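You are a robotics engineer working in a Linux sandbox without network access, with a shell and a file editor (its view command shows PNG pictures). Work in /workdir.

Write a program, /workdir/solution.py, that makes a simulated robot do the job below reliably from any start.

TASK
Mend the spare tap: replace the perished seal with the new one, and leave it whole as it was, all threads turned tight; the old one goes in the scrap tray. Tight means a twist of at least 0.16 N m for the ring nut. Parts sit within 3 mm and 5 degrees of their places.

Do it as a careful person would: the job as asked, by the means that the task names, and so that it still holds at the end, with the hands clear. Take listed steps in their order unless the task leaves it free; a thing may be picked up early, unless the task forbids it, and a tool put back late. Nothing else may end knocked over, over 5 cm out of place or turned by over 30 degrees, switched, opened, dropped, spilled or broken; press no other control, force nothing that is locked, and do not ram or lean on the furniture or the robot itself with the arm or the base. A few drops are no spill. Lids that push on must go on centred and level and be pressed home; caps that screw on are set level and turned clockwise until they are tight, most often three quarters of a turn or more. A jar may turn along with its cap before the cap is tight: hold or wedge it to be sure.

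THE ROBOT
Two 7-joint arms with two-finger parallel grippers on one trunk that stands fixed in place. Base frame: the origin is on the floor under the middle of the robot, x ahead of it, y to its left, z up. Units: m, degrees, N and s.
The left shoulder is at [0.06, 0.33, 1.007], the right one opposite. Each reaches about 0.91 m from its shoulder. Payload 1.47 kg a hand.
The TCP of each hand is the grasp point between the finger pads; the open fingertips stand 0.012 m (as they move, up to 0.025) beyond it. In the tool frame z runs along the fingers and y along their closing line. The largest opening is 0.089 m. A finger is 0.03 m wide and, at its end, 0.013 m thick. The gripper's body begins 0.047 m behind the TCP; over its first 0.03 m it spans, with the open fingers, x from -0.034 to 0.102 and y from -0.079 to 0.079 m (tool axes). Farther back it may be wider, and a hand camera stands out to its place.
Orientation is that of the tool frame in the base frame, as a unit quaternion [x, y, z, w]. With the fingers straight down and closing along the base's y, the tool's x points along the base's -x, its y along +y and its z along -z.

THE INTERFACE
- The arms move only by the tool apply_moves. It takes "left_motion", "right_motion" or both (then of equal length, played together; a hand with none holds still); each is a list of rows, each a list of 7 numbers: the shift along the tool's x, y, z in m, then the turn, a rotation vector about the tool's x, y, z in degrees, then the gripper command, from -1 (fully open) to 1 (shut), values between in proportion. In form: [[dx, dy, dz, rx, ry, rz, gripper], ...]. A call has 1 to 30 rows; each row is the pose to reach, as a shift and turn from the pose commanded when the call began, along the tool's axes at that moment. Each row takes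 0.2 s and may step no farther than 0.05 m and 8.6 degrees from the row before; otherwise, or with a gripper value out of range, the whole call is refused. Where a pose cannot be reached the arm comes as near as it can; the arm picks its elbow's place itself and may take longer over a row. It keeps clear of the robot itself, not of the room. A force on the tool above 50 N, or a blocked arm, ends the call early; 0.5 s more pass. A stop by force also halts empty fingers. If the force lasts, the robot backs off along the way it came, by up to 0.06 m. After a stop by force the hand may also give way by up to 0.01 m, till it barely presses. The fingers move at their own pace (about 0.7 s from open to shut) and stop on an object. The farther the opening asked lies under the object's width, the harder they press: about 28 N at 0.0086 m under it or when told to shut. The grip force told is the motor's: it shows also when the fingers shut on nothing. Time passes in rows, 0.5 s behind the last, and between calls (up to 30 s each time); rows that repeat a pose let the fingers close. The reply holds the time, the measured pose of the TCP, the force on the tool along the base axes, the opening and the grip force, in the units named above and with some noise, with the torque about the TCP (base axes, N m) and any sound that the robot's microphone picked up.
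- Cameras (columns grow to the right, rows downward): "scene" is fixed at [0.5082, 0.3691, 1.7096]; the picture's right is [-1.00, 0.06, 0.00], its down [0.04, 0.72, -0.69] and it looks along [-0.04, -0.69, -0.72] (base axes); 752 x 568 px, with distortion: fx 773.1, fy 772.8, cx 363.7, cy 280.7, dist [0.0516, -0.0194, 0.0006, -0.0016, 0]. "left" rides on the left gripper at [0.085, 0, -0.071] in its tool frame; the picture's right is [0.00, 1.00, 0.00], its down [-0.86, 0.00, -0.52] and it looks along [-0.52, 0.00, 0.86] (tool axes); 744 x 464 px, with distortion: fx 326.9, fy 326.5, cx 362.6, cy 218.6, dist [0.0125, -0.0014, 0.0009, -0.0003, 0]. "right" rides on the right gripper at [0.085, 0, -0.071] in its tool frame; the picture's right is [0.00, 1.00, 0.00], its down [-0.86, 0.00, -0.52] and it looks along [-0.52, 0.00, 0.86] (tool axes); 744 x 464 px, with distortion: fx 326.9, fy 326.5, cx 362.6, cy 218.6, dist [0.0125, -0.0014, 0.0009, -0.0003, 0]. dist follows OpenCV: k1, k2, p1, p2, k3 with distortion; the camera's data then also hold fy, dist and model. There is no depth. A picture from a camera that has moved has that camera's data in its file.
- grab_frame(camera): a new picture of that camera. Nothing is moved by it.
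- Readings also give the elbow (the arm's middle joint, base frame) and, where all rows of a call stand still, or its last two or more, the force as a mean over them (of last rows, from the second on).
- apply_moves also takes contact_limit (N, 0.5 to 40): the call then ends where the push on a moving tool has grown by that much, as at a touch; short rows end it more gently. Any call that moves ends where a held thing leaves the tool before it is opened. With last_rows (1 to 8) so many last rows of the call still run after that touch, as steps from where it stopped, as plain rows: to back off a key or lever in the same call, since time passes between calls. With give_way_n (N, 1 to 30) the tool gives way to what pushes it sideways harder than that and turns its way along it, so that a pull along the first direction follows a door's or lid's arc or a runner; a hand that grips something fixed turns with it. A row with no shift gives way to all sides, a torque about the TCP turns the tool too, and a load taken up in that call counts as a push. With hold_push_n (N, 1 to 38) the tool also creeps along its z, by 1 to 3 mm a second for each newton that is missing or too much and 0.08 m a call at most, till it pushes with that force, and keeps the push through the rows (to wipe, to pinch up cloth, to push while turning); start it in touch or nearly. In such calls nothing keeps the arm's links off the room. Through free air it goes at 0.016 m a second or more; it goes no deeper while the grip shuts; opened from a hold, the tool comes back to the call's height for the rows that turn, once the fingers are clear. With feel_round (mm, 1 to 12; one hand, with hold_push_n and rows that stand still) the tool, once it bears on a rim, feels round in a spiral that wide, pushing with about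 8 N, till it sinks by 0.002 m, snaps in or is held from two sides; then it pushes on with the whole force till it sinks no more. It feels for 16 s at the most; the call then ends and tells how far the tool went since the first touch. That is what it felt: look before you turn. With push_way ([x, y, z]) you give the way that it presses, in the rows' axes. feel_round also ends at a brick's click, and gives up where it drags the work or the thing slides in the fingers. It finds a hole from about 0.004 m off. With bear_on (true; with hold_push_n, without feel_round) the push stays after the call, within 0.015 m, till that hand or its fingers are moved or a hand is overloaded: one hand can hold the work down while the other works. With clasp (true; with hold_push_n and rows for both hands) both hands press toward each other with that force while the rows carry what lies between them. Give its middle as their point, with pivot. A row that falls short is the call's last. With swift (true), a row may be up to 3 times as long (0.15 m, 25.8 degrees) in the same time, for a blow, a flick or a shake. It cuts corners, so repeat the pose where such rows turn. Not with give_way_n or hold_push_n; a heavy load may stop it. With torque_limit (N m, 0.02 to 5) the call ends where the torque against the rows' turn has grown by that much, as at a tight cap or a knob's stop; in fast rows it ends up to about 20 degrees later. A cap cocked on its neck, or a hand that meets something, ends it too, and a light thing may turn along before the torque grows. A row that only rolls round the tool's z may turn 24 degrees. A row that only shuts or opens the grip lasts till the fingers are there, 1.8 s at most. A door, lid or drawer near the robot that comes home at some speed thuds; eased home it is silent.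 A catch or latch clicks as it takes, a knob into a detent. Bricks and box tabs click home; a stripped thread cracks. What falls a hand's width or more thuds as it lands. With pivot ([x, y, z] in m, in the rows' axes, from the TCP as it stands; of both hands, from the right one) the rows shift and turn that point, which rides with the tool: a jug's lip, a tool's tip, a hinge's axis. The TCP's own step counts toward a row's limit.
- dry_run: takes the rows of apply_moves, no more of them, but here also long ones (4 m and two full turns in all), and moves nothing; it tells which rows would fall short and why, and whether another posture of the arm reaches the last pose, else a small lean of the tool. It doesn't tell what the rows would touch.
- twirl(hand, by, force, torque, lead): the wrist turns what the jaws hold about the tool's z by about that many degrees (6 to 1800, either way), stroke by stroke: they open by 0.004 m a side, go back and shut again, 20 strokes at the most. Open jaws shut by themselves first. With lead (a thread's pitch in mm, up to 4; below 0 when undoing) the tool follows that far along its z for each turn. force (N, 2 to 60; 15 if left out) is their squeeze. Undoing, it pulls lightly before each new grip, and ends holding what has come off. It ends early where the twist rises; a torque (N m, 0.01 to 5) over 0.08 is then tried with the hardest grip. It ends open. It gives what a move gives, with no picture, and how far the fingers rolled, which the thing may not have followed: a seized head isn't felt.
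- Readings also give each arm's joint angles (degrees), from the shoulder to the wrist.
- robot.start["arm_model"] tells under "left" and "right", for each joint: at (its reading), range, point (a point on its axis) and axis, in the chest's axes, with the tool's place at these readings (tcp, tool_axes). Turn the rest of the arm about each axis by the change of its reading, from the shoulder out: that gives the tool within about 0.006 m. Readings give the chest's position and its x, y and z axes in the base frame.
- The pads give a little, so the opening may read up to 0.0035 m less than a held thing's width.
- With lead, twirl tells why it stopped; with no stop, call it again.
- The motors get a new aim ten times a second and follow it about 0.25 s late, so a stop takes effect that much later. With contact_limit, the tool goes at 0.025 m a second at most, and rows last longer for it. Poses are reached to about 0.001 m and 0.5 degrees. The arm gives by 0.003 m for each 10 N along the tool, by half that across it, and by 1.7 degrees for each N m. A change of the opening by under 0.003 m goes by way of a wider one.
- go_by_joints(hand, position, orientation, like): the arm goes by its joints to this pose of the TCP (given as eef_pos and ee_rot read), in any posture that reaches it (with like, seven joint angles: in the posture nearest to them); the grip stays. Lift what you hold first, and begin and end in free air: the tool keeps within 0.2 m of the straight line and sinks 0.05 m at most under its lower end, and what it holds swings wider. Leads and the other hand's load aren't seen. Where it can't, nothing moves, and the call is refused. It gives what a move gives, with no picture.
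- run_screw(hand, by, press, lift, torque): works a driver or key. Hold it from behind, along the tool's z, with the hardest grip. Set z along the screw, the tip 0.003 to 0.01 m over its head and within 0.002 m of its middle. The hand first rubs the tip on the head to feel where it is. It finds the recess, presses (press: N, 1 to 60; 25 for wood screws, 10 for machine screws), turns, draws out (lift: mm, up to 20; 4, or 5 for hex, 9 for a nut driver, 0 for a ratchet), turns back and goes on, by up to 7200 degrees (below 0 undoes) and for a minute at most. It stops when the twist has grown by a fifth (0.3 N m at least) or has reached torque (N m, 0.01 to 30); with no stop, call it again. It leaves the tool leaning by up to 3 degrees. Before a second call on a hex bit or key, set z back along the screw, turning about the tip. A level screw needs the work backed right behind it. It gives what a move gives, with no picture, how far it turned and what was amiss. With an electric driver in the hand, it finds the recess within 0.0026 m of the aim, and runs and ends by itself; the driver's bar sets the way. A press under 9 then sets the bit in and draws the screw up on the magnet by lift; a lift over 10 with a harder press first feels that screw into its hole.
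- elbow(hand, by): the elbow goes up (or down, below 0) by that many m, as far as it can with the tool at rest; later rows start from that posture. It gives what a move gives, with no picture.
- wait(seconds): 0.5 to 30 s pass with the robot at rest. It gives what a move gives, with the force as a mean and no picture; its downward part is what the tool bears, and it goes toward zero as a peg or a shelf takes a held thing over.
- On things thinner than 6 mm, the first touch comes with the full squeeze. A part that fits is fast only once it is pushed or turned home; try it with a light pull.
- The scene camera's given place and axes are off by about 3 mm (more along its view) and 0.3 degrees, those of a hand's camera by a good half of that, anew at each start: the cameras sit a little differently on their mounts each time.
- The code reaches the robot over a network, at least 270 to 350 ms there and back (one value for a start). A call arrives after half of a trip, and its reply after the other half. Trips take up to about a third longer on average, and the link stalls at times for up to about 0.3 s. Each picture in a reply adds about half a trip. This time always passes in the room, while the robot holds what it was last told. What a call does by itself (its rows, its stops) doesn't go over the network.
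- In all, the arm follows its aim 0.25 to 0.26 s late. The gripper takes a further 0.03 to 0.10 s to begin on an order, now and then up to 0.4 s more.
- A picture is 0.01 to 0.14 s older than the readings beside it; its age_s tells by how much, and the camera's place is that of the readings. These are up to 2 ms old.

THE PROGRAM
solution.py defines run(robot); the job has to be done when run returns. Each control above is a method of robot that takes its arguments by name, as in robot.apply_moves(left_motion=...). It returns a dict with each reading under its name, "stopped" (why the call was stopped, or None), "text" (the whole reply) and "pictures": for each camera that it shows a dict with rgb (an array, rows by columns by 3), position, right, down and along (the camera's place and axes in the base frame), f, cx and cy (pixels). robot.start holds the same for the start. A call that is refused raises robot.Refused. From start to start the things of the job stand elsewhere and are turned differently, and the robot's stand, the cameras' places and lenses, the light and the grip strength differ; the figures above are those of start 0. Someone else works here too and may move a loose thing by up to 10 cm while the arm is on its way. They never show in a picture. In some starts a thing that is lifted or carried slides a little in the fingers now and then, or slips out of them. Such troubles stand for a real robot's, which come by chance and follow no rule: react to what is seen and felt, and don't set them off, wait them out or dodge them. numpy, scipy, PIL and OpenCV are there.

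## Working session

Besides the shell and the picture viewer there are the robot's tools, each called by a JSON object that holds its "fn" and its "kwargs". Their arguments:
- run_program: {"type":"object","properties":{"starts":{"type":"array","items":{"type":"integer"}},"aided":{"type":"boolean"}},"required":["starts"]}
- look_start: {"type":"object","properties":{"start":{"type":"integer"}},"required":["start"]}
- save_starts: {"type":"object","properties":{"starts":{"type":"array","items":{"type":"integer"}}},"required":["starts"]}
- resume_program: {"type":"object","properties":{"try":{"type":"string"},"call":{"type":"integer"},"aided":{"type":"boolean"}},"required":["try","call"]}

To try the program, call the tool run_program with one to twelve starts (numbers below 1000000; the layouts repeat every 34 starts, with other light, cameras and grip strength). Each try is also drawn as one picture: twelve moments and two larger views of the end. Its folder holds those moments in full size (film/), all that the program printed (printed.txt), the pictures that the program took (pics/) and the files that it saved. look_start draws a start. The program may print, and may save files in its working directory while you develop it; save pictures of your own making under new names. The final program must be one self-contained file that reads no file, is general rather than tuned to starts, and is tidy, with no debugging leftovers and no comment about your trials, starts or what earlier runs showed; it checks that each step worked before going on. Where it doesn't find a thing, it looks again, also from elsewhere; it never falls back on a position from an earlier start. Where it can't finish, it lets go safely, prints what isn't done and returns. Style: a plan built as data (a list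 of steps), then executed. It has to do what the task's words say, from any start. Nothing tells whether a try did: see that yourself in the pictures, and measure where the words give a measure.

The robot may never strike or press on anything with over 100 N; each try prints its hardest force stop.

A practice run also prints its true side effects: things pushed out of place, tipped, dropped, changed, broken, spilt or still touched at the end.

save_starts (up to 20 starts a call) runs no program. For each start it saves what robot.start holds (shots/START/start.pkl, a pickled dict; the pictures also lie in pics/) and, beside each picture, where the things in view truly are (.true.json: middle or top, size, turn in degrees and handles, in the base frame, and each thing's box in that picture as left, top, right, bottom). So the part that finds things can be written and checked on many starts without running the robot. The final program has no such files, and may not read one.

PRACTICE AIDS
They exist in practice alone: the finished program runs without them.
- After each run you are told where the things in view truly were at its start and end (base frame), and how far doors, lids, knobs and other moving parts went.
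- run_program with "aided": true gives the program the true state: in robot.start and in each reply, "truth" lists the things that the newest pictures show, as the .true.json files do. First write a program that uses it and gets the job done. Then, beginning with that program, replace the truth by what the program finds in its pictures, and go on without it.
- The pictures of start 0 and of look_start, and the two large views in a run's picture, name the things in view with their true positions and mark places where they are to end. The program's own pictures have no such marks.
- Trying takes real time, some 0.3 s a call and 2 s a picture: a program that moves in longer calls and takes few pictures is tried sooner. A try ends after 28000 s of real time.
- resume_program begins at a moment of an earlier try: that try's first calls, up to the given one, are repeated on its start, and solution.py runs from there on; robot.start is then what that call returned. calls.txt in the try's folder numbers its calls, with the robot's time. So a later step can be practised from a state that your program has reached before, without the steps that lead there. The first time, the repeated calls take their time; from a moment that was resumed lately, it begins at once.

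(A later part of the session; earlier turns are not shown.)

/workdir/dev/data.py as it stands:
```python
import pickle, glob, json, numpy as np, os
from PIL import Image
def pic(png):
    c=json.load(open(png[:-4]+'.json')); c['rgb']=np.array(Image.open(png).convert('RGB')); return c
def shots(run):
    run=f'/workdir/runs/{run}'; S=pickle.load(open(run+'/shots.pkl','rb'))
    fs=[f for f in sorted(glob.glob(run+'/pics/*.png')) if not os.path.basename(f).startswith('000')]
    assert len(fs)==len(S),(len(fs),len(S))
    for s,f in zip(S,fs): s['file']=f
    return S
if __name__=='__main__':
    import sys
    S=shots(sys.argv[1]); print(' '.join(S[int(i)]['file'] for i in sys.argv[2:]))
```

```bash
cd /workdir; cat src/h_job.py; cat dev/hooks.py dev/faults.py dev/faultlist.py dev/off.py
```

```text
# ---------------------------------------------------------------- the job

class Job(Handler):
    """The steps of the repair. Each checks its own result, and can be begun again after a setback."""

    # ahead of the tap, to its left and over it (m); the hand's twist and lean (degrees)
    VIEWPOINTS = [(-0.05, -0.19, 0.28, 0, 28), (-0.05, 0, 0.28, 0, 28), (-0.03, 0.14, 0.28, 0, 28),
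                  (-0.03, 0, 0.24, -90, 0), (-0.03, 0, 0.24, 90, 0), (-0.03, 0, 0.24, 160, 0)]

    def find_tap(self):
        """Roughly where the tap's stand is; if the first pictures do not show it, both hands look round."""
        views = [View(picture) for picture in self.arm.robot.start["pictures"].values()]
        for twist in 90, 0, -90, None:
            stand = find_stand(views)
            if stand is not None or twist is None:
                break
            for arm in self.arms:
                arm.move(tool(arm.aim[:3, 3], arm.azimuth(arm.aim[:3, 3]) + twist, 20), rest=3)
                views.append(arm.look())
        if stand is None:
            raise Setback("the tap is nowhere to be seen")
        return stand

    def survey(self):
        """Takes the nearer arm for the work, and with its camera takes stock of the bench."""
        stand, bench = self.find_tap(), self.bench
        arm, idle = sorted(self.arms, key=lambda arm: np.linalg.norm(arm.shoulder - stand))
        rests = [idle.shoulder + heading(idle.azimuth(idle.aim[:3, 3]) - idle.hand_sign * by) * 0.28 for by in range(0, 120, 5)]
        rest = next((each for each in rests if np.linalg.norm((each - stand)[:2]) > 0.47), rests[-1])
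        idle.move(tool(np.r_[rest[:2], idle.aim[2, 3]], idle.azimuth(rest) + idle.twist(idle.aim)), pace=0.04, rest=0)
        self.arm, views, azimuth = arm, [], arm.azimuth(stand)
        arm.unfold(tool(arm.shoulder * [1, 1, 0] + heading(azimuth) * 0.40 + UP * (stand[2] + 0.33), azimuth, 12))
        for ahead, left, height, twist, lean in self.VIEWPOINTS:
            position = stand + heading(azimuth) * ahead + heading(azimuth + 90) * left + UP * height
            target = arm.drawn_in(tool(position, arm.azimuth(position) + twist + 20 * self.wary * (twist < 100), lean))
            arm.glide(target, pace=0.04, rest=3)
            views.append(arm.look())
        arm.mount, level = calibrate(views, stand)
        bench.take_stock(views, np.r_[stand[:2], level])
        bench.worktop.complete(bench.columns(), arm.shoulder)
        for thing in bench.tray, bench.parts["new seal"]:
            if thing.pose is None:
                self.hunt(thing)
                bench.worktop.complete(bench.columns(), arm.shoulder)
        self.keep_berth()

    def pick(self, part):
        """Gets a part into the fingers and clear of everything, from wherever it is."""
        if self.held is not part:
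            self.grip(part)
            if part.name == "ring nut" and self.bench.on_post(part):
                self.unscrew(part)
            self.lift(part)
        self.measure_hold()

    def fetch(self, part):
        """Picks a part up in a proper grip, standing it up first if need be."""
        for _ in range(5):
            self.pick(part)
            if not self.makeshift:
                return
            self.put_aside(part)
        raise Setback(f"the {part.name} will not stand upright")

    def take_off(self, part):
        self.pick(part)
        self.put_aside(part)
        if part.tipped:
            raise Setback(f"the {part.name} is not standing up")

    def scrap(self, part):
        tray = self.bench.tray
        if self.held is None and self.bench.in_tray(part):
            self.face(tray.middle, part, leans=(10, 25, 40))
            self.locate(tray)
        else:
            self.fetch(part)
            self.set_down(self.arrive(tray, lambda: self.choose_drop(part)))
            part.pose = upright(np.r_[part.middle[:2], self.bench.axis[2] + TRAY_FLOOR])
        self.locate(part)
        if not self.bench.in_tray(part):
            raise Setback(f"the {part.name} is not in the tray")

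    def put_on(self, part):
        """The new seal is let go below the thread and slides the last bit, as the palm would meet the spindle."""
        sits = part.seat + THREAD_LENGTH * (part.name == "ring nut")
        self.fetch(part)
        self.arm.snapped = False
        self.thread_on(part, POST_TOP - 0.0295 if part.name == "new seal" else sits)
        if part.snaps:
            self.press_home(part)
        self.release()
        part.pose = raised(self.bench.seat(part), sits - part.seat)
        self.inspect(part)
        if not self.bench.seated(part):
            raise Setback(f"the {part.name} is not down on its seat")

    def tighten(self, nut):
        if self.held or not self.bench.seated(nut):
            self.put_on(nut)
        self.grip(nut)
        tight = any(self.screw_on(nut) for _ in range(12))
        self.release()
        nut.pose = self.bench.seat(nut)
        self.inspect(nut)
        if self.bench.height(nut) > nut.seat + 0.0045:
            self.take_off(nut)
            raise Setback("the ring nut does not run down its thread")
        if not tight:
            raise Setback("the ring nut does not come tight")

    def straighten(self, part):
        """Swings the spout or the handle back to where it pointed, should it have turned."""
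        for _ in range(3):
            views = self.look_twice(part.middle, part)
            if not (views and self.bench.sight_heading(views, part)):
                raise Setback(f"the {part.name} is hard to make out")
            off = wrap(bearing(part.pose[:3, 0]) - part.yaw)
            note("   heading off", off)
            if abs(off) < 2.5:
                return
            self.grip(part)
            offs = np.linspace(off, 0, int(abs(off) / 4) + 2)[1:]
            self.arm.move(*(self.hand_for(self.bench.seat(part) @ upright(0, each)) for each in offs), contact_limit=12)
            self.release()
        raise Setback(f"the {part.name} does not stay straight")

    def stand_back(self):
        azimuth = self.arm.azimuth(self.bench.axis)
        self.travel(tool(self.arm.shoulder * [1, 1, 0] + heading(azimuth) * 0.33 + UP * (self.bench.axis[2] + 0.32), azimuth))

    def recover(self, part=None):
        """Gets the hand clear, with its part if that is still in the fingers and comes along; else finds the part."""
        if self.bench.worktop is None:
            return
        self.makeshift |= len(self.failures) % 3 == 0      # time for a fresh grip
        if self.held and not self.gripping:
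            self.held.pose, self.held = self.arm.measured @ self.hold, None
        if self.held is None:
            self.arm.set_opening(self.width + 0.014)
            self.arm.move(self.arm.drawn_in(self.over(self.arm.aim)), pace=0.02)
        elif self.arm.slide(self.arm.drawn_in(self.over(self.arm.aim)), 10):
            self.release()
        if part and self.held is None:
            self.locate(part)

    def give_up(self):
        """Puts down what the hand holds and takes the hand away."""
        if self.held and len(self.failures) < 3:
            self.put_aside(self.held)
        if self.held:
            self.arm.feel(raised(self.arm.aim, -0.01 - self.bench.height(self.held)), 2.5)
            self.release()
        if self.bench.worktop is not None:
            self.stand_back()


PLAN = [
    ("look the bench over", Job.survey),
    ("take the handle off", Job.take_off, "handle"),
    ("take the shroud off", Job.take_off, "shroud"),
    ("undo the ring nut", Job.take_off, "ring nut"),
    ("take the slip ring off", Job.take_off, "slip ring"),
    ("take the spout off", Job.take_off, "spout"),
    ("put the old seal in the scrap tray", Job.scrap, "old seal"),
    ("fit the new seal", Job.put_on, "new seal"),
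    ("put the spout back", Job.put_on, "spout"),
    ("put the slip ring back", Job.put_on, "slip ring"),
    ("put the ring nut back", Job.put_on, "ring nut"),
    ("turn the ring nut tight", Job.tighten, "ring nut"),
    ("see that the spout points as before", Job.straighten, "spout"),
    ("put the shroud back", Job.put_on, "shroud"),
    ("put the handle back", Job.put_on, "handle"),
    ("see that the handle points as before", Job.straighten, "handle"),
    ("see that the old seal is still in the tray", Job.scrap, "old seal"),
    ("take the hand away", Job.stand_back),
]
GOES = 10


def carry_out(robot, job, words, step, *names):
    """Whether a step got done, at the first go or a later one."""
    job.failures, parts = [], [job.bench.parts[name] for name in names]
    while len(job.failures) < GOES:
        note("STEP", words, len(job.failures))
        try:
            if job.wary or step is Job.give_up:
                job.recover(*parts)
            step(job, *parts)
            return True
        except (Setback, robot.Refused) as trouble:
            print(f"Setback ({words}): {trouble}")
            job.failures += [job.choice] * (5 if isinstance(trouble, Loss) else 1)
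    return False


def run(robot):
    job = Job(robot)
    for index, step in enumerate(PLAN):
        if not carry_out(robot, job, *step):
            carry_out(robot, job, "let go safely", Job.give_up)
            print("Not done:", "; ".join(words for words, *_ in PLAN[index:]))
            return
    print("The tap is mended.")


# ---- dev hooks
import pickle, time, builtins
np.set_printoptions(precision=4, suppress=True, linewidth=220)
TRUE = {'handle': 'tap handle', 'shroud': 'tap shroud', 'ring nut': 'ring nut', 'slip ring': 'slip ring', 'spout': 'swivel spout', 'old seal': 'perished seal', 'new seal': 'new seal', 'scrap tray': 'scrap tray'}
OFF = {'handle': [.034, 0, .0165], 'spout': [.0635, 0, .033], 'scrap tray': [0, 0, .011]}
THINGS, SHOTS, CALLS, JOB, AXIS = {}, [], [0], [None], []
def note(*a):
    with open('log.txt', 'a') as f: builtins.print(*a, file=f)
def print(*a):
    note('!!', *a); builtins.print(f'#{CALLS[0]}', ' '.join(map(str, a))[:130])
def true_err(thing, P):
    t = THINGS.get(TRUE.get(thing.name))
    if not t: return None, None
    return (apply(P, np.array(OFF.get(thing.name, [0, 0, thing.bulk[0][3] / 2]))) - t['centre']) * 1000, t.get('tilt')
def note_sighting(thing, s):
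    if s is None: return note('   sight', thing.name, None)
    e, tilt = true_err(thing, s.pose)
    note('   sight', thing.name, s.pose[:3, 3], f't{tilt_of(s.pose):.0f} y{bearing(s.pose[:3, 0]):.1f}', np.round([s.edges, s.colour, s.visible, s.merit], 2), *([] if e is None else ['err', e.round(1), f'T{tilt}']))
def note_post(b, shift, s):
    e = (b.axis + shift)[:2] - AXIS if AXIS else np.zeros(2)
    note('   post', (shift[:2] * 1000).round(1), np.round([s.edges, s.colour, s.visible], 2), 'err', (e * 1000).round(1))
def note_hold(job, view):
    slide = six_of(job.hold @ np.linalg.inv(job.first_hold)); d = (job.hold - job.first_hold)[:3, 3] * 1000
    note('   hold', job.held.name, d.round(1), slide[3:].round(1), job.makeshift)
def note_aim(job, hand):
    note('   aim', ((job.arm.measured - hand)[:3, 3] * 1000).round(1))
class Proxy:
    def __init__(s, robot): s._r = robot; s.start = robot.start; s.Refused = robot.Refused
    def __getattr__(s, name):
        def call(**kw):
            r = getattr(s._r, name)(**kw); CALLS[0] += 1; j = JOB[0]
            if name == 'grab_frame':
                THINGS.clear(); THINGS.update({t['name']: t for t in r.get('truth', [])})
                if not AXIS and 'perished seal' in THINGS: AXIS[:] = THINGS['perished seal']['centre'][:2]
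                h = kw['camera']
                SHOTS.append(dict(hand=pose(r[h + '_eef_pos'], Rotation.from_quat(r[h + '_ee_rot']).as_matrix()) if h + '_eef_pos' in r else None, call=CALLS[0], camera=kw['camera'], truth=dict(THINGS), mount=j.arm.mount, nominal=j.arm.camera, op=j.arm.opening, held=j.held and j.held.name, hold=j.hold,
                                  poses={t.name: t.pose for t in j.bench.things()}, yaws={n: p.yaw for n, p in j.bench.parts.items()}))
                pickle.dump(SHOTS, open('shots.pkl', 'wb')); note(CALLS[0], 'pic', len(SHOTS) - 1)
            elif name != 'dry_run':
                h = kw.get('hand') or ('left' if 'left_motion' in kw else 'right'); rows = kw.get(h + '_motion', [])
                M = pose(r[h + '_eef_pos'], Rotation.from_quat(r[h + '_ee_rot']).as_matrix()); sw, yaw = swing_and_yaw(M)
                extra = [l[:70] for l in r['text'].split('\n') if not l.startswith(('left_', 'right_', 'chest', 'clock', 'left joints', 'right joints', 'stops so far'))]
                note(CALLS[0], f"[{r['clock']:.0f}]", len(rows), ''.join(k[0] for k in kw if not k.endswith('motion')), M[:3, 3], f'y{yaw:.0f} l{np.linalg.norm(sw):.0f}', 'F', np.round(r.get(h + '_mean force', r[h + '_force']), 1), 'T', r[h + '_torque'][2], 'op', r[h + '_opening'], 'q', np.round(r[h + '_joint angles']).astype(int), *extra)
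            return r
        return call
_init = Job.__init__
def _dev_init(self, robot): _init(self, robot); JOB[0] = self
Job.__init__ = _dev_init
_run = run
def run(robot):
    try: _run(Proxy(robot))
    except SystemExit: print('exit')
    except Exception as e:
        import traceback; note(traceback.format_exc()); print('CRASH', repr(e)[:150])


# ---- dev: induced troubles
import os
try: START = int(os.getcwd().rsplit('start', 1)[1].split('/')[0])
except Exception: START = -1
AIM = {139: {'handle': 2}, 142: {'shroud': 2}}
DROP = {}
exec(open('/workdir/dev/faultlist.py').read())
_line_up = Handler.line_up
def _bad_line_up(self, part, height):
    hand = _line_up(self, part, height)
    if len(self.failures) < AIM.get(START, {}).get(part.name, 0):
        hand = pose([0.0021, -0.0021, 0]) @ hand; note('INDUCED aim'); self.arm.move(self.over(hand))
    return hand
Handler.line_up = _bad_line_up
_travel, SEEN = Scout.travel, {}
def _bad_travel(self, target):
    if self.held:
        n = SEEN[self.held.name] = SEEN.get(self.held.name, 0) + 1
        share = DROP.get(START, {}).get((self.held.name, n))
        if share is not None:
            path = [self.arm.aim, *self.arm.between(self.arm.aim, target, 0.01)]; mid = path[int(share * (len(path) - 1))]
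            _travel(self, raised(mid, max(0, self.over(mid)[2, 3] - mid[2, 3])))
            note('INDUCED drop'); self.arm.set_opening(self.width + 0.012); self.arm.set_opening(0)
            raise Setback('the held thing left the tool (induced)')
    _travel(self, target)
Scout.travel = _bad_travel
_dice = np.random.default_rng(START)
_count = {}
def drill(job, part):
    job.fetch(part)
    if not job.wary:
        n = _count[part.name] = _count.get(part.name, 0) + 1
        hand = job.choose_spot(part, job.hold, part.rests[0]); low = raised(hand, 0.17)
        if n % 2:
            for _ in range(300):
                axes = turn(UP * _dice.random() * 360) @ hand[:3, :3] @ turn([_dice.choice([-58, 58]), 0, 0] if part.name != 'shroud' else [0, 60, 0])
                low = pose(hand[:3, 3], axes); pts = apply(low, np.r_[hand_points(job.width), apply(job.hold, part.shape.spots)])
                low = raised(low, 0.92 - pts[:, 2].min())
                if job.usable(low) and job.strain(low) < 0.01 and job.clearance(low, job.width, part) > 0.012: break
            else: low = raised(hand, 0.17)
        job.travel(job.over(low)); job.arm.move(low); note('INDUCED drop'); job.arm.set_opening(job.width + 0.025); job.arm.move(job.arm.aim @ pose(UP * -0.04)); job.arm.set_opening(0)
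        raise Setback('induced drop')
    job.put_aside(part)
for _after, _name, _n in DRILL.get(START, []):
    _k = [w for w, *_ in PLAN].index(_after) + 1
    if _name is None: del PLAN[_k:-1]
    else: PLAN[_k:_k] = [('drill ' + _name, drill, _name)] * _n
def onoff(job, part):
    job.put_on(part)
def offon(job, part):
    job.take_off(part)
if START in SKEW:
    _line_up2, _lift = Handler.line_up, Handler.lift
    def _skew_line_up(self, part, height):
        hand = _line_up2(self, part, height)
        if not self.wary:
            d = heading(_dice.random() * 360) * SKEW[START] * _dice.random() ** 0.5; hand = pose(d) @ hand; note('INDUCED aim', d * 1000); self.arm.move(self.over(hand))
        return hand
    def _skew_lift(self, part):
        if not self.wary and self.bench.on_post(part) and part.name in ('spout', 'old seal'):
            d = heading(_dice.random() * 360) * SKEW[START] * _dice.random() ** 0.5; note('INDUCED skew', d * 1000); self.arm.feel(pose(d) @ self.arm.aim, 3)
        _lift(self, part)
    Handler.line_up, Handler.lift = _skew_line_up, _skew_lift
for _after, _name, _n in AGAIN.get(START, []):
    _k = [w for w, *_ in PLAN].index(_after) + 1
    PLAN[_k:_k] = [('again on ' + _name, onoff, _name), ('again off ' + _name, offon, _name)] * _n
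AIM = {}; DRILL = {}; SKEW = {}; AGAIN = {}
DROP = {234: {('shroud', 1): 0.3, ('new seal', 1): 0.8}, 235: {('handle', 1): 0.2, ('ring nut', 2): 0.9}, 204: {('shroud', 2): 0.7, ('old seal', 1): 0.3},
        216: {('shroud', 1): 0.1, ('slip ring', 2): 0.9}, 228: {('shroud', 1): 0.6, ('spout', 1): 0.4}}
"""offline helpers for runs made with the new hooks"""
exec(open('/workdir/dev/vz.py').read())
import time
VERBOSE=[True]
def note(*a): VERBOSE[0] and print(*a)
def note_sighting(t,s): s is not None and note('  sight',t.name,s.pose[:3,3],round(tilt_of(s.pose)),round(bearing(s.pose[:3,0]),1),np.round([s.edges,s.colour,s.visible,s.merit],2))
def note_post(b,shift,s): note('  post',shift*1e3,s.edges)
def note_hold(*a): pass
def note_aim(*a): pass
def view_at(S,i):
    v=view_of(S[i],S[6]['mount']); v.opening=S[i]['op']; return v
def bench_at(S,i,worktop=False):
    b=Bench(); s=S[i]
    for t in b.tap,b.tray,*b.parts.values(): t.pose=s['poses'].get(t.name)
    for n,y in s['yaws'].items(): b.parts[n].yaw=y
    if worktop:
        b0=bench_at(S,6); b.worktop=Worktop([view_at(S,k) for k in range(6)],b0.axis); b.worktop.complete(b0.columns(),np.array([.06,.33 if s['camera']=='left' else -.33,1.007]))
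    return b
def draw_map(b):
    w=b.worktop; T=w.points[250,250]
    im=np.repeat((w.bare*50+(w.margin>0)*40+(w.headroom>0)*40).astype(np.uint8)[...,None],3,2).copy()
    for x,y,r,t in b.columns(): cv2.circle(im,(int((y-T[1]+.5)/.002),int((x-T[0]+.5)/.002)),int(r/.002),(255,255,0),1)
    return im[::-1,::-1]
import re, functools
@functools.lru_cache(None)
def bias(run):
    S=shots(run); A=[];Y=[]; last=None
    for l in open(f'/workdir/runs/{run}/log.txt').read().split('\n'):
        m=re.match(r'\d+ \[\d+\] \d+ \w* \[([^\]]*)\]',l)
        if m: last=np.array(m[1].split(),float)
        m=re.match(r'\d+ pic (\d+)',l)
        if m:
            s=S[int(m[1])]; v=Lazy(s,np.eye(4),s['nominal']); A.append(np.c_[v.hand[:3,:3],np.eye(3)]); Y.append(v.given[:3,3]-last)
    x=np.linalg.lstsq(np.vstack(A),np.hstack(Y),rcond=None)[0]; return x[:3],x[3:]
def view_fixed(run,S,i):
    """a view of an older run, in the frame of the readings"""
    C,b=bias(run); v=view_at(S,i); v.given=pose(-b)@v.given; v.pose=pose(-b)@v.pose; N=S[i]['nominal'].copy(); N[:3,3]=C; v.hand=v.given@np.linalg.inv(N); return v
```

```bash
cd /workdir; cat dev/lg.sh; cat dev/vz.py; cat runs/041_start235/printed.txt | head -50; grep -n "INDUCED\|STEP\|!!" runs/041_start235/log.txt | cut -c1-160 | head -80
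```

```text
#!/bin/bash
# lg.sh run from to [width] [filter]
awk -v a=$2 -v b=$3 '/^[0-9]+ /{n=$1} n>=a && n<=b' /workdir/runs/$1/log.txt | sed -E 's/ q \[[^]]*\]//; s/\([a-z]+ hand\): //; s/the force on the tool chang.*/F/; s/stopped in row/stop/; s/ T -?[0-9.]+ op/ op/; s/ +/ /g; s/\[ /[/g; s/ \]/]/g; s/^([0-9]+) \[[0-9]+\]/\1/; s/hardest press.*//' | awk '/^[0-9]+ pic/{printf "%s p%s", $1, $3; f=1; next} {if (f && $0 !~ /^ /) printf "\n"; f=0; print}' | grep -E "${5:-.}" | cut -c1-${4:-135}
import sys; sys.path.insert(0,'/workdir/dev')
from data import *
import glob as _g
exec(''.join(open(f).read() for f in sorted(_g.glob('/workdir/src/*.py'))))
np.set_printoptions(precision=4,suppress=True,linewidth=200)
def view_of(s, mount=None):
    v=View(pic(s['file'])); v.raw=pic(s['file'])['rgb']
    if s.get('hand') is not None: v.given=s['hand']@s['nominal']
    v.pose=v.given@(s['mount'] if mount is None else mount)
    if s['nominal'] is not None: v.hand=v.given@np.linalg.inv(s['nominal'])
    return v
class Lazy(View):
    def __init__(s,shot,mount,nominal):
        c=json.load(open(shot['file'][:-4]+'.json')); s.file=shot['file']; s.mount=mount
        s.given=pose(c['position'],np.transpose([c['right'],c['down'],c['along']])); s.pose=s.given@mount
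        s.focal=np.array([c['f'],c['fy']]); s.middle=np.array([c['cx'],c['cy']]); s.dist=c['dist']; s.hand=s.given@np.linalg.inv(nominal)
        s.shade=np.broadcast_to(0,(464,744))
    @property
    def raw(s): return pic(s.file)['rgb']
    @property
    def rgb(s): return View(pic(s.file)).rgb
    def drop(s): s.__dict__.pop('edges',None); s.__dict__.pop('tints',None)
def plane(v,o,a,b,ar,br,res,g=0.01):
    A=np.arange(*ar,res); B=np.arange(br[1],br[0],-res)
    P=np.array(o)+A[None,:,None]*np.array(a)+B[:,None,None]*np.array(b)
    im=cv2.remap(v.raw,v.project(P).astype(np.float32),None,cv2.INTER_CUBIC)
    for t in np.arange(np.ceil(ar[0]/g)*g,ar[1]-res,g):
        x=int(round((t-ar[0])/res)); im[::5,x]=(0,255,0); cv2.putText(im,f'{t*1000:.0f}',(x+1,10),0,.35,(255,0,255))
    for t in np.arange(np.ceil(br[0]/g)*g+g,br[1],g):
        y=int(round((br[1]-t)/res)); im[y,::5]=(0,255,0); cv2.putText(im,f'{t*1000:.0f}',(0,y-1),0,.35,(255,0,255))
    return im
def zoom(v,p,half=.06,size=400,marks=()):
    c=v.project(np.array(p,float)); k=size/2/(v.focal[0]*half/((p-v.pose[:3,3])@v.pose[:3,2]))
    M=np.array([[k,0,size/2-k*c[0]],[0,k,size/2-k*c[1]]]); im=cv2.warpAffine(v.raw,M,(size,size),flags=cv2.INTER_CUBIC)
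    for pts,col in marks:
        for q in v.project(pts)*k+M[:,2]:
            cv2.circle(im,(int(q[0]*16),int(q[1]*16)),20,col,-1,cv2.LINE_AA,4)
    return im
def sheet(ims,cols,out='/tmp/a.png'):
    h=max(i.shape[0] for i in ims); w=max(i.shape[1] for i in ims); W=np.zeros((h*((len(ims)+cols-1)//cols),w*cols,3),np.uint8)
    for k,i in enumerate(ims): W[k//cols*h:k//cols*h+i.shape[0],k%cols*w:k%cols*w+i.shape[1]]=i
    Image.fromarray(W).save(out)
#26 Setback (take the handle off): the held thing left the tool (induced)
#79 Setback (take the handle off): the handle is not standing up
#102 Setback (take the handle off): the handle is not standing up
#114 Setback (take the handle off): something is in the way of the handle
#124 Setback (take the handle off): something is in the way of the handle
#162 Setback (take the handle off): the handle is not standing up
#389 Setback (put the ring nut back): the held thing left the tool (induced)
#485 Setback (turn the ring nut tight): the fingers missed the ring nut
#498 Setback (turn the ring nut tight): the fingers missed the ring nut
#572 Setback (turn the ring nut tight): the ring nut is nowhere to be seen
#639 Setback (turn the ring nut tight): the ring nut is nowhere to be seen
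#642 Not done: turn the ring nut tight; see that the spout points as before; put the shroud back; put the handle back; see that the han
1:STEP look the bench over 0
22:STEP take the handle off 0
34:INDUCED drop
37:!! Setback (take the handle off): the held thing left the tool (induced)
38:STEP take the handle off 1
102:!! Setback (take the handle off): the handle is not standing up
103:STEP take the handle off 2
132:!! Setback (take the handle off): the handle is not standing up
133:STEP take the handle off 3
149:!! Setback (take the handle off): something is in the way of the handle
150:STEP take the handle off 4
163:!! Setback (take the handle off): something is in the way of the handle
164:STEP take the handle off 5
211:!! Setback (take the handle off): the handle is not standing up
212:STEP take the handle off 6
240:STEP take the shroud off 0
259:STEP undo the ring nut 0
322:STEP take the slip ring off 0
341:STEP take the spout off 0
373:STEP put the old seal in the scrap tray 0
411:STEP fit the new seal 0
438:STEP put the spout back 0
466:STEP put the slip ring back 0
494:STEP put the ring nut back 0
507:INDUCED drop
510:!! Setback (put the ring nut back): the held thing left the tool (induced)
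511:STEP put the ring nut back 1
553:STEP turn the ring nut tight 0
622:!! Setback (turn the ring nut tight): the fingers missed the ring nut
623:STEP turn the ring nut tight 1
640:!! Setback (turn the ring nut tight): the fingers missed the ring nut
641:STEP turn the ring nut tight 2
731:!! Setback (turn the ring nut tight): the ring nut is nowhere to be seen
732:STEP turn the ring nut tight 7
812:!! Setback (turn the ring nut tight): the ring nut is nowhere to be seen
813:STEP let go safely 0
817:!! Not done: turn the ring nut tight; see that the spout points as before; put the shroud back; put the handle back; see that the handle points as before; s
```

View /workdir/runs/041_start235/film.png

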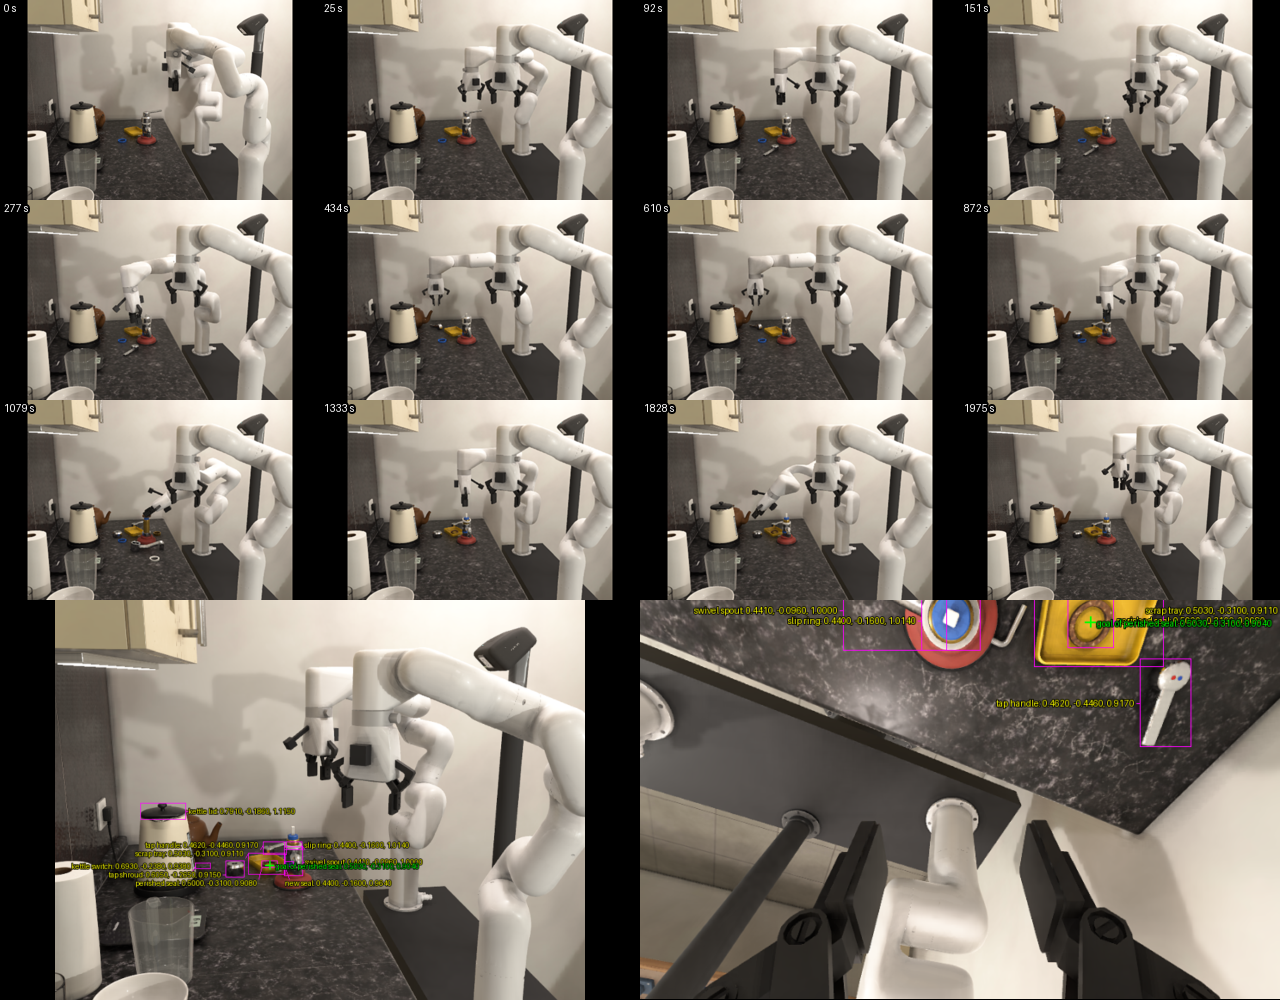

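```bash
cd /workdir; dev/lg.sh 041_start235 386 500 150 "sight|STEP|!!|post|hold|IND" | head -70
```

```text
386 p78 sight ring nut [0.3632 -0.2683 0.9758] t0 y150.1 [0.69 0.89 0.96 1.05] err [0.2 -1.3 -0.2] T0
 hold ring nut [-0.2 0.9 0.4] [0. -0. -0.] False
INDUCED drop
!! Setback (put the ring nut back): the held thing left the tool (induced)
STEP put the ring nut back 1
392 p79 sight ring nut None
397 p81 sight ring nut [0.4413 -0.1632 1.0155] t0 y0.0 [0.44 0.56 0.75 0.67]
400 p82 sight ring nut [0.4395 -0.1638 1.0128] t0 y0.0 [0.59 0.43 0.68 0.76]
406 p83 sight ring nut [0.4381 -0.1636 1.0715] t0 y0.0 [0.45 0.48 1. 0.64]
 hold ring nut [-0.4 0.8 4.1] [0. -0. 0.] False
409 p84 sight ring nut [0.3917 -0.1879 1.0742] t0 y29.6 [0.59 0.7 1. 0.87]
 hold ring nut [-1.8 0.7 5.2] [-0. 0. 0.] False
 post [-1.2 1.1] [0.5 0.91 0.87] err [-0.9 0.]
414 p85 sight ring nut [0.4402 -0.1621 1.0248] t0 y0.0 [0.28 0.56 0.81 0.51]
418 p87 sight ring nut [0.44 -0.158 1.0192] t0 y0.0 [0.42 0.89 0.88 0.78]
STEP turn the ring nut tight 0
421 p88 post [0.1 -0.1] [0.48 0.87 0.88] err [-0.8 -0.]
!! Setback (turn the ring nut tight): the fingers missed the ring nut
STEP turn the ring nut tight 1
488 p89 sight ring nut [0.4362 -0.1597 1.0131] t0 y0.0 [0.62 0.92 0.68 0.98]
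490 p90 sight ring nut [0.4377 -0.1593 1.0114] t0 y0.0 [0.26 0.62 0.64 0.51]
495 p92 sight ring nut [0.4381 -0.162 1.0145] t0 y0.0 [0.47 0.61 0.73 0.71] err [654.1 -2633. 998.5] T90
!! Setback (turn the ring nut tight): the fingers missed the ring nut
STEP turn the ring nut tight 2
```

```bash
cd /workdir; dev/lg.sh 041_start235 498 642 130 | grep -v "^[0-9]* 0 " | head -130
```

```text
498 1 [0.4386 -0.1609 1.0429] y30 l0 F [-0.1 0.3 1.8] op 0.0349
!! Setback (turn the ring nut tight): the fingers missed the ring nut
STEP turn the ring nut tight 2
499 1 [0.4385 -0.1619 1.0408] y30 l0 F [-0.1 0.1 1.] op 0.0596
500 5 [0.4374 -0.1625 1.1005] y30 l0 F [-0.2 0. 0.1] op 0.0596
501 p93 sight ring nut [0.4397 -0.1616 1.0131] t0 y0.0 [0.31 0.54 0.66 0.52]
502 11 [0.4275 -0.1525 1.1355] y-30 l0 F [-0.2 -0.4 0.4] op 0.0596
503 p94
504 15 [0.4335 -0.1708 1.1367] y60 l0 F [0. 0.2 -0.1] op 0.0596
505 p95 sight ring nut [0.4382 -0.1589 1.0194] t0 y0.0 [0.24 0.54 0.92 0.46]
506 19 [0.4243 -0.164 1.0989] y180 l0 F [-0.1 0.1 -0.1] op 0.0596
507 p96
508 11 [0.4304 -0.1521 1.0993] y120 l0 F [-0. 0.3 -0.1] op 0.0596
509 p97 sight ring nut [0.489 -0.2986 0.9032] t0 y0.0 [0.48 0.8 0.94 0.8]
510 22 [0.4875 -0.2982 0.9998] y-30 l0 F [0.1 -0.3 0.2] op 0.0635
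511 p98 sight ring nut [0.4781 -0.2959 0.9033] t0 y0.0 [0.19 0.77 0.94 0.5]
512 13 [0.489 -0.3133 1.0855] y-90 l0 F [-0. 0. 0.1] op 0.0635
513 p99
514 16 [0.3944 -0.2436 1.0793] y-30 l40 F [-0.3 -0.1 -0.1] op 0.0635
515 p100 sight ring nut [0.473 -0.3391 0.9226] t90 y-64.4 [0.24 0.96 0.89 0.63]
516 7 [0.3509 -0.2468 1.0783] y-55 l28 F [-0.4 -0.2 -0.] op 0.0635
518 10 [0.2894 -0.249 1.0771] y-90 l20 F [-0.1 -0.1 -0.1] op 0.0635
519 p101
520 6 [0.2904 -0.1912 1.0486] y-90 l40 F [-0.1 -0.2 0.1] op 0.0635
521 p102 sight ring nut [0.2918 -0.2594 0.9227] t90 y87.8 [0.24 0. 1. 0.1]
522 16 [0.4996 -0.5074 1.0859] y-30 l0 F [-0.2 -0.2 0.7] op 0.0635
523 p103
524 11 [0.5004 -0.4919 1.0848] y30 l0 F [-0.2 -0.3 -0.2] op 0.0635
525 p104 sight ring nut [0.3647 -0.6128 0.9227] t90 y-1.4 [0.08 0.79 1. 0.4]
526 17 [0.4882 -0.0855 1.0852] y90 l0 F [0.2 0.4 -0.1] op 0.0635
527 p105
528 15 [0.5021 -0.0994 1.0992] y0 l0 F [-0. -0.3 0.] op 0.0635
529 p106 sight ring nut [0.4114 -0.0726 0.9226] t90 y-80.6 [0.2 0.36 1. 0.34]
530 12 [0.5948 -0.245 1.0493] y-30 l40 F [0.1 0. 0.1] op 0.0635
531 p107
533 14 [0.5952 -0.3447 1.0502] y26 l39 F [-0. 0.1 0.2] op 0.0635
534 4 [0.595 -0.3536 1.0502] y30 l41 F [-0.1 -0. -0.1] op 0.0635
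535 p108 sight ring nut None
536 20 [0.365 -0.383 1.0493] y-60 l26 F [-0.2 -0. -0.2] op 0.0635
538 6 [0.3149 -0.3884 1.0504] y-80 l35 F [-0.5 0.1 0.3] op 0.0635
540 5 [0.289 -0.3906 1.0507] y-90 l40 F [-0.3 0. 0.1] op 0.0635
541 p109
542 20 [0.3907 -0.4946 1.0507] y-175 l38 F [0.2 -0.1 -0.3] op 0.0635
545 4 [0.3967 -0.5005 1.0504] y-180 l40 F [-0.1 -0.2 0.1] op 0.0635
546 p110 sight ring nut [0.3683 -0.6051 0.9229] t90 y174.5 [0.03 0.9 0.99 0.39]
548 25 [0.3306 -0.2302 1.0509] y-22 l14 F [-0.2 0.4 -0.3] op 0.0635
551 15 [0.2944 -0.0882 1.0848] y60 l0 F [0.1 -0.1 0.3] op 0.0635
552 p111
553 8 [0.2979 -0.0973 1.0851] y15 l0 F [-0.1 0. -0.1] op 0.0635
555 9 [0.3008 -0.1057 1.0848] y-30 l0 F [-0.1 0.1 0.2] op 0.0635
556 p112 sight ring nut None
557 19 [0.5938 -0.4441 1.0493] y-30 l40 F [0.1 -0.2 -0.2] op 0.0635
558 p113
559 4 [0.5948 -0.4452 1.0502] y-30 l40 F [0.1 0. -0.1] op 0.0635
560 p114 sight ring nut None
561 15 [0.5792 -0.0991 1.0514] y0 l40 F [-0. 0.3 0.1] op 0.0635
562 p115
563 10 [0.6459 -0.1255 1.0769] y30 l20 F [-0. -0.3 0.2] op 0.0635
564 p116 sight ring nut None
565 12 [0.434 0.0065 1.0733] y60 l40 F [-0. 0.2 0.1] op 0.0635
566 p117
567 4 [0.434 0.0065 1.0733] y60 l40 F [-0.2 0.3 0.2] op 0.0635
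568 p118 sight ring nut [0.528 0.0429 0.9228] t90 y-123.0 [0.17 0. 1. 0.07]
569 22 [0.3811 0.0457 1.0512] y150 l40 F [-0.1 0.1 0.3] op 0.0635
570 p119
571 4 [0.382 0.0449 1.0504] y150 l40 F [-0. 0.1 -0.4] op 0.0635
572 p120 sight ring nut None
!! Setback (turn the ring nut tight): the ring nut is nowhere to be seen
STEP turn the ring nut tight 7
573 1 [0.382 0.0449 1.0505] y150 l40 F [-0. -0.2 0.] op 0.0594
574 3 [0.382 0.0449 1.0505] y150 l40 F [-0.1 -0.3 -0.3] op 0.0594
575 p121 sight ring nut [0.489 -0.2966 0.9033] t0 y0.0 [0. 0. 0. 0.]
576 24 [0.4568 -0.2012 1.1013] y-14 l13 F [-0.2 1. 0.2] op 0.0594
577 14 [0.4897 -0.3142 1.0863] y-90 l0 F [0.2 -0.1 -0.1] op 0.0594
578 p122
579 21 [0.4843 -0.2935 1.0857] y74 l0 F [1. -0.7 0.] op 0.0594
580 9 [0.4827 -0.2873 1.0856] y120 l0 F [-0. 0. -0.] op 0.0594
581 p123 sight ring nut [0.4732 -0.3032 0.9231] t90 y115.9 [0.32 1. 0.93 0.72]
583 22 [0.3366 -0.2587 1.0773] y-39 l15 F [-0.7 -0.6 0.2] op 0.0594
584 5 [0.3168 -0.2544 1.0777] y-61 l17 F [-0.3 0.2 0.2] op 0.0594
586 7 [0.2897 -0.2492 1.0784] y-90 l20 F [-0.2 -0.2 0.] op 0.0594
587 p124
588 6 [0.2893 -0.1916 1.0502] y-90 l40 F [0.2 0.3 0.1] op 0.0594
589 p125 sight ring nut [0.2923 -0.2102 0.923] t90 y84.1 [0.2 0. 1. 0.08]
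591 16 [0.5009 -0.5066 1.0854] y-30 l0 F [-0.1 0.1 0.1] op 0.0594
592 p126
593 11 [0.4999 -0.4917 1.0856] y30 l0 F [0.3 -0.2 -0.1] op 0.0594
594 p127 sight ring nut [0.382 -0.6105 0.9229] t90 y10.8 [0.1 0.69 1. 0.38]
595 17 [0.4879 -0.0869 1.0847] y90 l0 F [-0.2 0.4 -0.4] op 0.0594
596 p128
597 15 [0.5029 -0.0981 1.0978] y0 l0 F [-0. -0. 0.4] op 0.0594
598 p129 sight ring nut [0.3836 -0.0142 0.9227] t90 y4.0 [0.2 0.85 0.86 0.54]
599 12 [0.5956 -0.2442 1.0515] y-30 l40 F [0.4 -0.1 -0.4] op 0.0594
600 p130
603 16 [0.5942 -0.3535 1.0507] y30 l40 F [-0.2 0.1 -0.1] op 0.0594
604 p131 sight ring nut None
605 19 [0.378 -0.3812 1.0508] y-55 l25 F [-0.1 0.4 0.1] op 0.0594
608 10 [0.2892 -0.391 1.0513] y-90 l40 F [-0.4 -0.1 -0.2] op 0.0594
609 p132
610 20 [0.3907 -0.4955 1.0495] y-175 l38 F [0.2 -0.2 0.1] op 0.0594
613 4 [0.3978 -0.5011 1.0501] y180 l40 F [0.4 0. 0.2] op 0.0594
614 p133 sight ring nut [0.388 -0.6032 0.9229] t90 y-174.0 [0.02 0.85 0.84 0.37]
615 19 [0.345 -0.2846 1.0496] y-68 l19 F [0.4 -0.1 -0.3] op 0.0594
618 18 [0.3 -0.0923 1.0828] y30 l0 F [-0.4 0.1 0.5] op 0.0594
619 p134
620 11 [0.2967 -0.1067 1.0852] y-37 l0 F [-0.2 -0.1 -0.3] op 0.0594
622 6 [0.2969 -0.1117 1.0853] y-60 l0 F [0.1 -0.1 -0.2] op 0.0594
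623 p135 sight ring nut None
624 19 [0.5939 -0.4464 1.0493] y-30 l40 F [0.1 -0.2 -0.2] op 0.0594
625 p136
626 4 [0.595 -0.4455 1.0502] y-30 l40 F [0.3 -0.2 0.2] op 0.0594
627 p137 sight ring nut None
628 15 [0.5806 -0.0981 1.0499] y-0 l40 F [-0.4 0.2 0.1] op 0.0594
629 p138
630 10 [0.6425 -0.124 1.0782] y30 l20 F [-0.3 -0. 0.4] op 0.0594
631 p139 sight ring nut None
632 12 [0.4331 0.0075 1.0736] y60 l40 F [-0.4 0. 0.1] op 0.0594
633 p140
634 4 [0.434 0.0063 1.0734] y60 l40 F [-0.3 0.6 0.3] op 0.0594
635 p141 sight ring nut [0.5276 0.0427 0.9228] t90 y-122.7 [0.16 0. 1. 0.06]
636 22 [0.3827 0.0447 1.0517] y150 l40 F [-0.1 0. 0.1] op 0.0594
637 p142
638 4 [0.3826 0.0446 1.0507] y150 l40 F [-0.2 0.2 -0.4] op 0.0594
639 p143 sight ring nut None
!! Setback (turn the ring nut tight): the ring nut is nowhere to be seen
STEP let go safely 0
640 1 [0.3826 0.0446 1.0507] y150 l40 F [0.3 0.1 -0.1] op 0.0594
641 3 [0.3826 0.0446 1.0507] y150 l40 F [0.2 0.2 -0.1] op 0.0594
642 26 [0.3622 -0.1959 1.2187] y24 l0 F [-0.4 -0.4 0.2] op 0.0594
!! Not done: turn the ring nut tight; see that the spout points as before; put the shroud back; put the handle back; see that the 
```

```bash
cd /workdir; dev/lg.sh 041_start235 26 185 140 | grep -E "sight|hold|!!|STEP|^[0-9]+ 1 | c " | head -110
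```

```text
26 1 [0.4675 -0.1818 1.1012] y160 l0 F [-0.1 0.2 -0.2] op 0.0002
!! Setback (take the handle off): the held thing left the tool (induced)
STEP take the handle off 1
27 1 [0.4675 -0.1818 1.1012] y160 l0 F [-0.1 -0. -0.1] op 0.0525
29 p8 sight handle None
33 p10 sight handle [0.4383 -0.161 1.0535] t0 y155.6 [0.03 0.28 1. 0.14] err [-127.6 -125. 158.] T175
38 p12 sight handle [0.3416 -0.1192 0.9188] t90 y-78.3 [0.13 0.97 0.97 0.51] err [-202.7 -133.6 2.4] T175
46 p14 sight handle None
51 p16 sight handle [0.4261 -0.2972 0.9187] t90 y-68.9 [0.33 0.29 0.89 0.43] err [-81.4 -300.7 2.3] T175
55 p18 sight handle [0.5116 -0.0473 0.9253] t175 y47.1 [0.5 0.64 1. 0.76] err [0.6 0.5 -0.4] T175
58 p19 sight handle [0.5126 -0.0481 0.9256] t175 y49.0 [0.55 0.7 1. 0.83] err [0.7 0.5 -0.1] T175
61 14 c [0.5143 -0.0487 0.9286] y9 l9 F [-0.2 -0.1 0.] op 0.0566
62 1 [0.5145 -0.0486 0.929] y9 l9 F [-0. 0. 0.4] op 0.0372
64 p20 sight handle [0.5128 -0.0472 1.0628] t176 y44.2 [0.44 0.76 0.97 0.75] err [-1. 1.2 -1.3] T175
 hold handle [1.2 -1.4 -0.2] [-0. -0. 4.8] True
67 9 c [0.5965 -0.2314 0.9261] y-70 l61 F [0.1 -0.3 0.5] op 0.0372 stop 7 F
68 1 [0.5965 -0.2314 0.9261] y-70 l61 F [-0.1 -0. 0.2] op 0.0517
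79 p22 sight handle [0.6052 -0.3102 0.9187] t90 y-11.8 [0.44 0.68 1. 0.71] err [-4.4 -1. -0.7] T90
!! Setback (take the handle off): the handle is not standing up
STEP take the handle off 2
80 1 [0.568 -0.2494 1.0788] y0 l20 F [0.2 -0.1 -0.1] op 0.0517
82 p23 sight handle [0.6052 -0.3109 0.9187] t90 y-11.2 [0.44 0.89 1. 0.79] err [-4.5 -1.3 -0.7] T90
84 p24 sight handle [0.6077 -0.3147 0.9189] t90 y-8.7 [0.56 0.72 0.86 0.85] err [-2.5 -3.5 -0.5] T90
86 22 c [0.648 -0.2971 0.9301] y-0 l17 F [0.3 -0.3 0.] op 0.0227
87 1 [0.6479 -0.297 0.9301] y-0 l17 F [0. -0.2 0.1] op 0.0078
89 p25 sight handle [0.6076 -0.3141 0.9931] t93 y-9.3 [0.49 0.75 0.66 0.79] err [-1.9 -1.3 -5.9] T90
 hold handle [-0.3 0.2 2.5] [-2.8 -3.4 -0.7] True
93 9 c [0.6088 -0.4037 0.9328] y-48 l59 F [-0.1 -1.4 0.1] op 0.0078 stop 8 F
94 1 [0.6088 -0.4036 0.9327] y-48 l59 F [-0.2 -0. 0.2] op 0.0191
102 p27 sight handle [0.5806 -0.3896 0.9187] t90 y-60.0 [0.4 0.86 1. 0.75] err [-2.3 0.5 -0.7] T90
!! Setback (take the handle off): the handle is not standing up
STEP take the handle off 3
103 1 [0.6075 -0.398 1.0845] y-90 l0 F [0. 0.1 -0.1] op 0.0191
105 p28 sight handle [0.5813 -0.3901 0.9188] t90 y-60.2 [0.41 0.88 1. 0.76] err [-1.6 -0.2 -0.6] T90
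107 p29 sight handle [0.5786 -0.3871 0.9187] t90 y-59.6 [0.2 0.41 0.89 0.37] err [-4.1 3.2 -0.6] T90
111 p31 sight handle [0.5813 -0.3946 0.9207] t104 y-59.6 [0.48 0.86 1. 0.82] err [-1.9 -4.4 -1.2] T90
113 23 c [0.6228 -0.4123 0.932] y-48 l21 F [0. -0.4 0.6] op 0.0229 stop 22 F
114 4 c [0.6243 -0.4111 0.9319] y-48 l21 F [-0.1 -0.5 1.5] op 0.0229 stop 3 F
!! Setback (take the handle off): something is in the way of the handle
STEP take the handle off 4
115 1 [0.6245 -0.4107 0.9317] y-48 l21 F [0.2 0.1 1.8] op 0.019
117 p32 sight handle [0.5797 -0.3907 0.9227] t104 y-58.9 [0.36 0.68 0.7 0.63] err [-3.3 -0.1 0.7] T90
120 p33 sight handle [0.5814 -0.397 0.9227] t104 y-58.2 [0.42 0.91 1. 0.78] err [-1.3 -6. 0.8] T90
123 14 c [0.5823 -0.3894 0.9603] y40 l24 F [0. 0.7 0.] op 0.0468 stop 8 F
124 9 c [0.5828 -0.3891 0.9602] y40 l24 F [-0.1 -0.4 0.6] op 0.0468 stop 3 F
!! Setback (take the handle off): something is in the way of the handle
STEP take the handle off 5
125 1 [0.5818 -0.3889 0.9602] y40 l24 F [0.2 0.1 -0.1] op 0.052
127 p34 sight handle [0.5838 -0.4005 0.9236] t115 y-56.8 [0.55 0.93 1. 0.92] err [-2.4 -8.4 -0.6] T90
130 p35 sight handle [0.5821 -0.3935 0.9263] t115 y-57.8 [0.31 0. 1. 0.12] err [-4.4 -1.8 2.1] T90
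134 p37 sight handle [0.5841 -0.3935 0.9187] t90 y-59.2 [0.38 0.91 1. 0.74] err [-1.5 -2. -0.7] T90
136 p38 sight handle [0.5806 -0.3893 0.9185] t90 y-56.5 [0.2 0.37 0.89 0.35] err [-4. 3.7 -0.9] T90
141 p40 sight handle [0.5819 -0.3902 0.9192] t90 y-58.9 [0.41 0.88 1. 0.76] err [-3.5 1.4 -0.2] T90
145 14 c [0.6202 -0.4093 0.9294] y-51 l17 F [0.2 0.1 0.] op 0.023
146 1 [0.6202 -0.4093 0.9296] y-51 l17 F [0.3 0.2 0.2] op 0.0078
148 p41 sight handle [0.5837 -0.3921 0.9935] t91 y-58.6 [0.59 0.65 0.67 0.85] err [-3.5 2.3 -11.2] T90
 hold handle [0.1 0.5 4.3] [1.1 -12.1 0.1] True
153 9 c [0.5493 -0.4702 0.93] y151 l61 F [0.9 -1. 0.3] op 0.0078 stop 7 F
154 1 [0.5488 -0.4727 0.9333] y150 l61 F [-1. -2.4 4.5] op 0.0178
162 p43 sight handle [0.5809 -0.4666 0.9186] t90 y132.2 [0.42 0.84 1. 0.75] err [-0. 0.3 -0.8] T90
!! Setback (take the handle off): the handle is not standing up
STEP take the handle off 6
163 1 [0.5666 -0.4782 1.085] y60 l0 F [-0.1 0.1 0.2] op 0.0192
165 p44 sight handle [0.5813 -0.4666 0.9187] t90 y132.8 [0.45 0.73 1. 0.74] err [0.3 -0.1 -0.7] T90
167 p45 sight handle [0.5812 -0.4685 0.9186] t90 y132.0 [0.39 0.7 1. 0.67] err [0.4 -1.4 -0.8] T90
170 14 c [0.5307 -0.4495 0.9289] y-39 l19 F [0.4 -0.2 0.5] op 0.0232
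171 1 [0.5306 -0.4493 0.9289] y-39 l19 F [-0.1 -0.1 0.2] op 0.0079
173 p46 sight handle [0.585 -0.4728 0.9908] t95 y126.9 [0.34 0.57 0.87 0.57] err [5.8 -2. -7.8] T91
 hold handle [3.5 2.3 6.8] [3.5 2.3 5.8] True
177 9 c [0.4711 -0.4507 0.9472] y45 l62 F [0.2 -0.1 0.5] op 0.0079 stop 8 F
178 1 [0.471 -0.4508 0.947] y45 l62 F [-0.2 -0.1 -0.6] op 0.0193
184 p48 sight handle [0.4934 -0.4356 0.9009] t0 y-161.6 [0.64 0.89 1. 1.] err [-0.8 -0.3 0.6] T0
STEP take the shroud off 0
```

```bash
cd /workdir; grep -l "left the tool\|slipped out" runs/0[2-4]*/printed.txt | while read f; do d=$(dirname $f); grep -v induced $d/printed.txt | grep -H --label=$d "left the tool\|slipped out" | cut -c1-120; done
```

```text
runs/020_start141:#48 Setback (take the handle off): stopped in row 24 (right hand): the held thing left the tool; the c
runs/022_start149:#150 Setback (drill handle): the handle slipped out of the fingers
runs/022_start149:#208 Setback (take the shroud off): stopped in row 4 (right hand): the held thing left the tool; the c
runs/022_start149:#262 Setback (take the shroud off): the shroud slipped out of the fingers
runs/026_start150:<run_path>.Setback: stopped in row 13 (right hand): the held thing left the tool; the commanded pose i
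runs/029_start171:#107 Setback (take the slip ring off): stopped in row 21 (right hand): the held thing left the tool; t
runs/029_start171:#197 Setback (again on spout): the spout slipped out of the fingers
runs/029_start171:#250 Setback (again on spout): stopped in row 7 (right hand): the held thing left the tool; the comman
runs/029_start172:#38 Setback (take the shroud off): stopped in row 15 (right hand): the held thing left the tool; the c
runs/029_start172:#240 Setback (take the shroud off): stopped in row 3 (right hand): the held thing left the tool; the c
runs/038_start180:#123 Setback (take the spout off): stopped in row 12 (right hand): the held thing left the tool; the c
runs/038_start180:#172 Setback (again off spout): stopped in row 9 (right hand): the held thing left the tool; the comma
runs/039_start212:#175 Setback (put the spout back): stopped in row 9 (right hand): the held thing left the tool; the co
runs/041_start216:#165 Setback (take the shroud off): stopped in row 1 (right hand): the held thing left the tool; the c
runs/041_start216:#177 Setback (take the shroud off): stopped in row 3 (right hand): the held thing left the tool; the c
runs/041_start216:#189 Setback (take the shroud off): stopped in row 3 (right hand): the held thing left the tool; the c
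```

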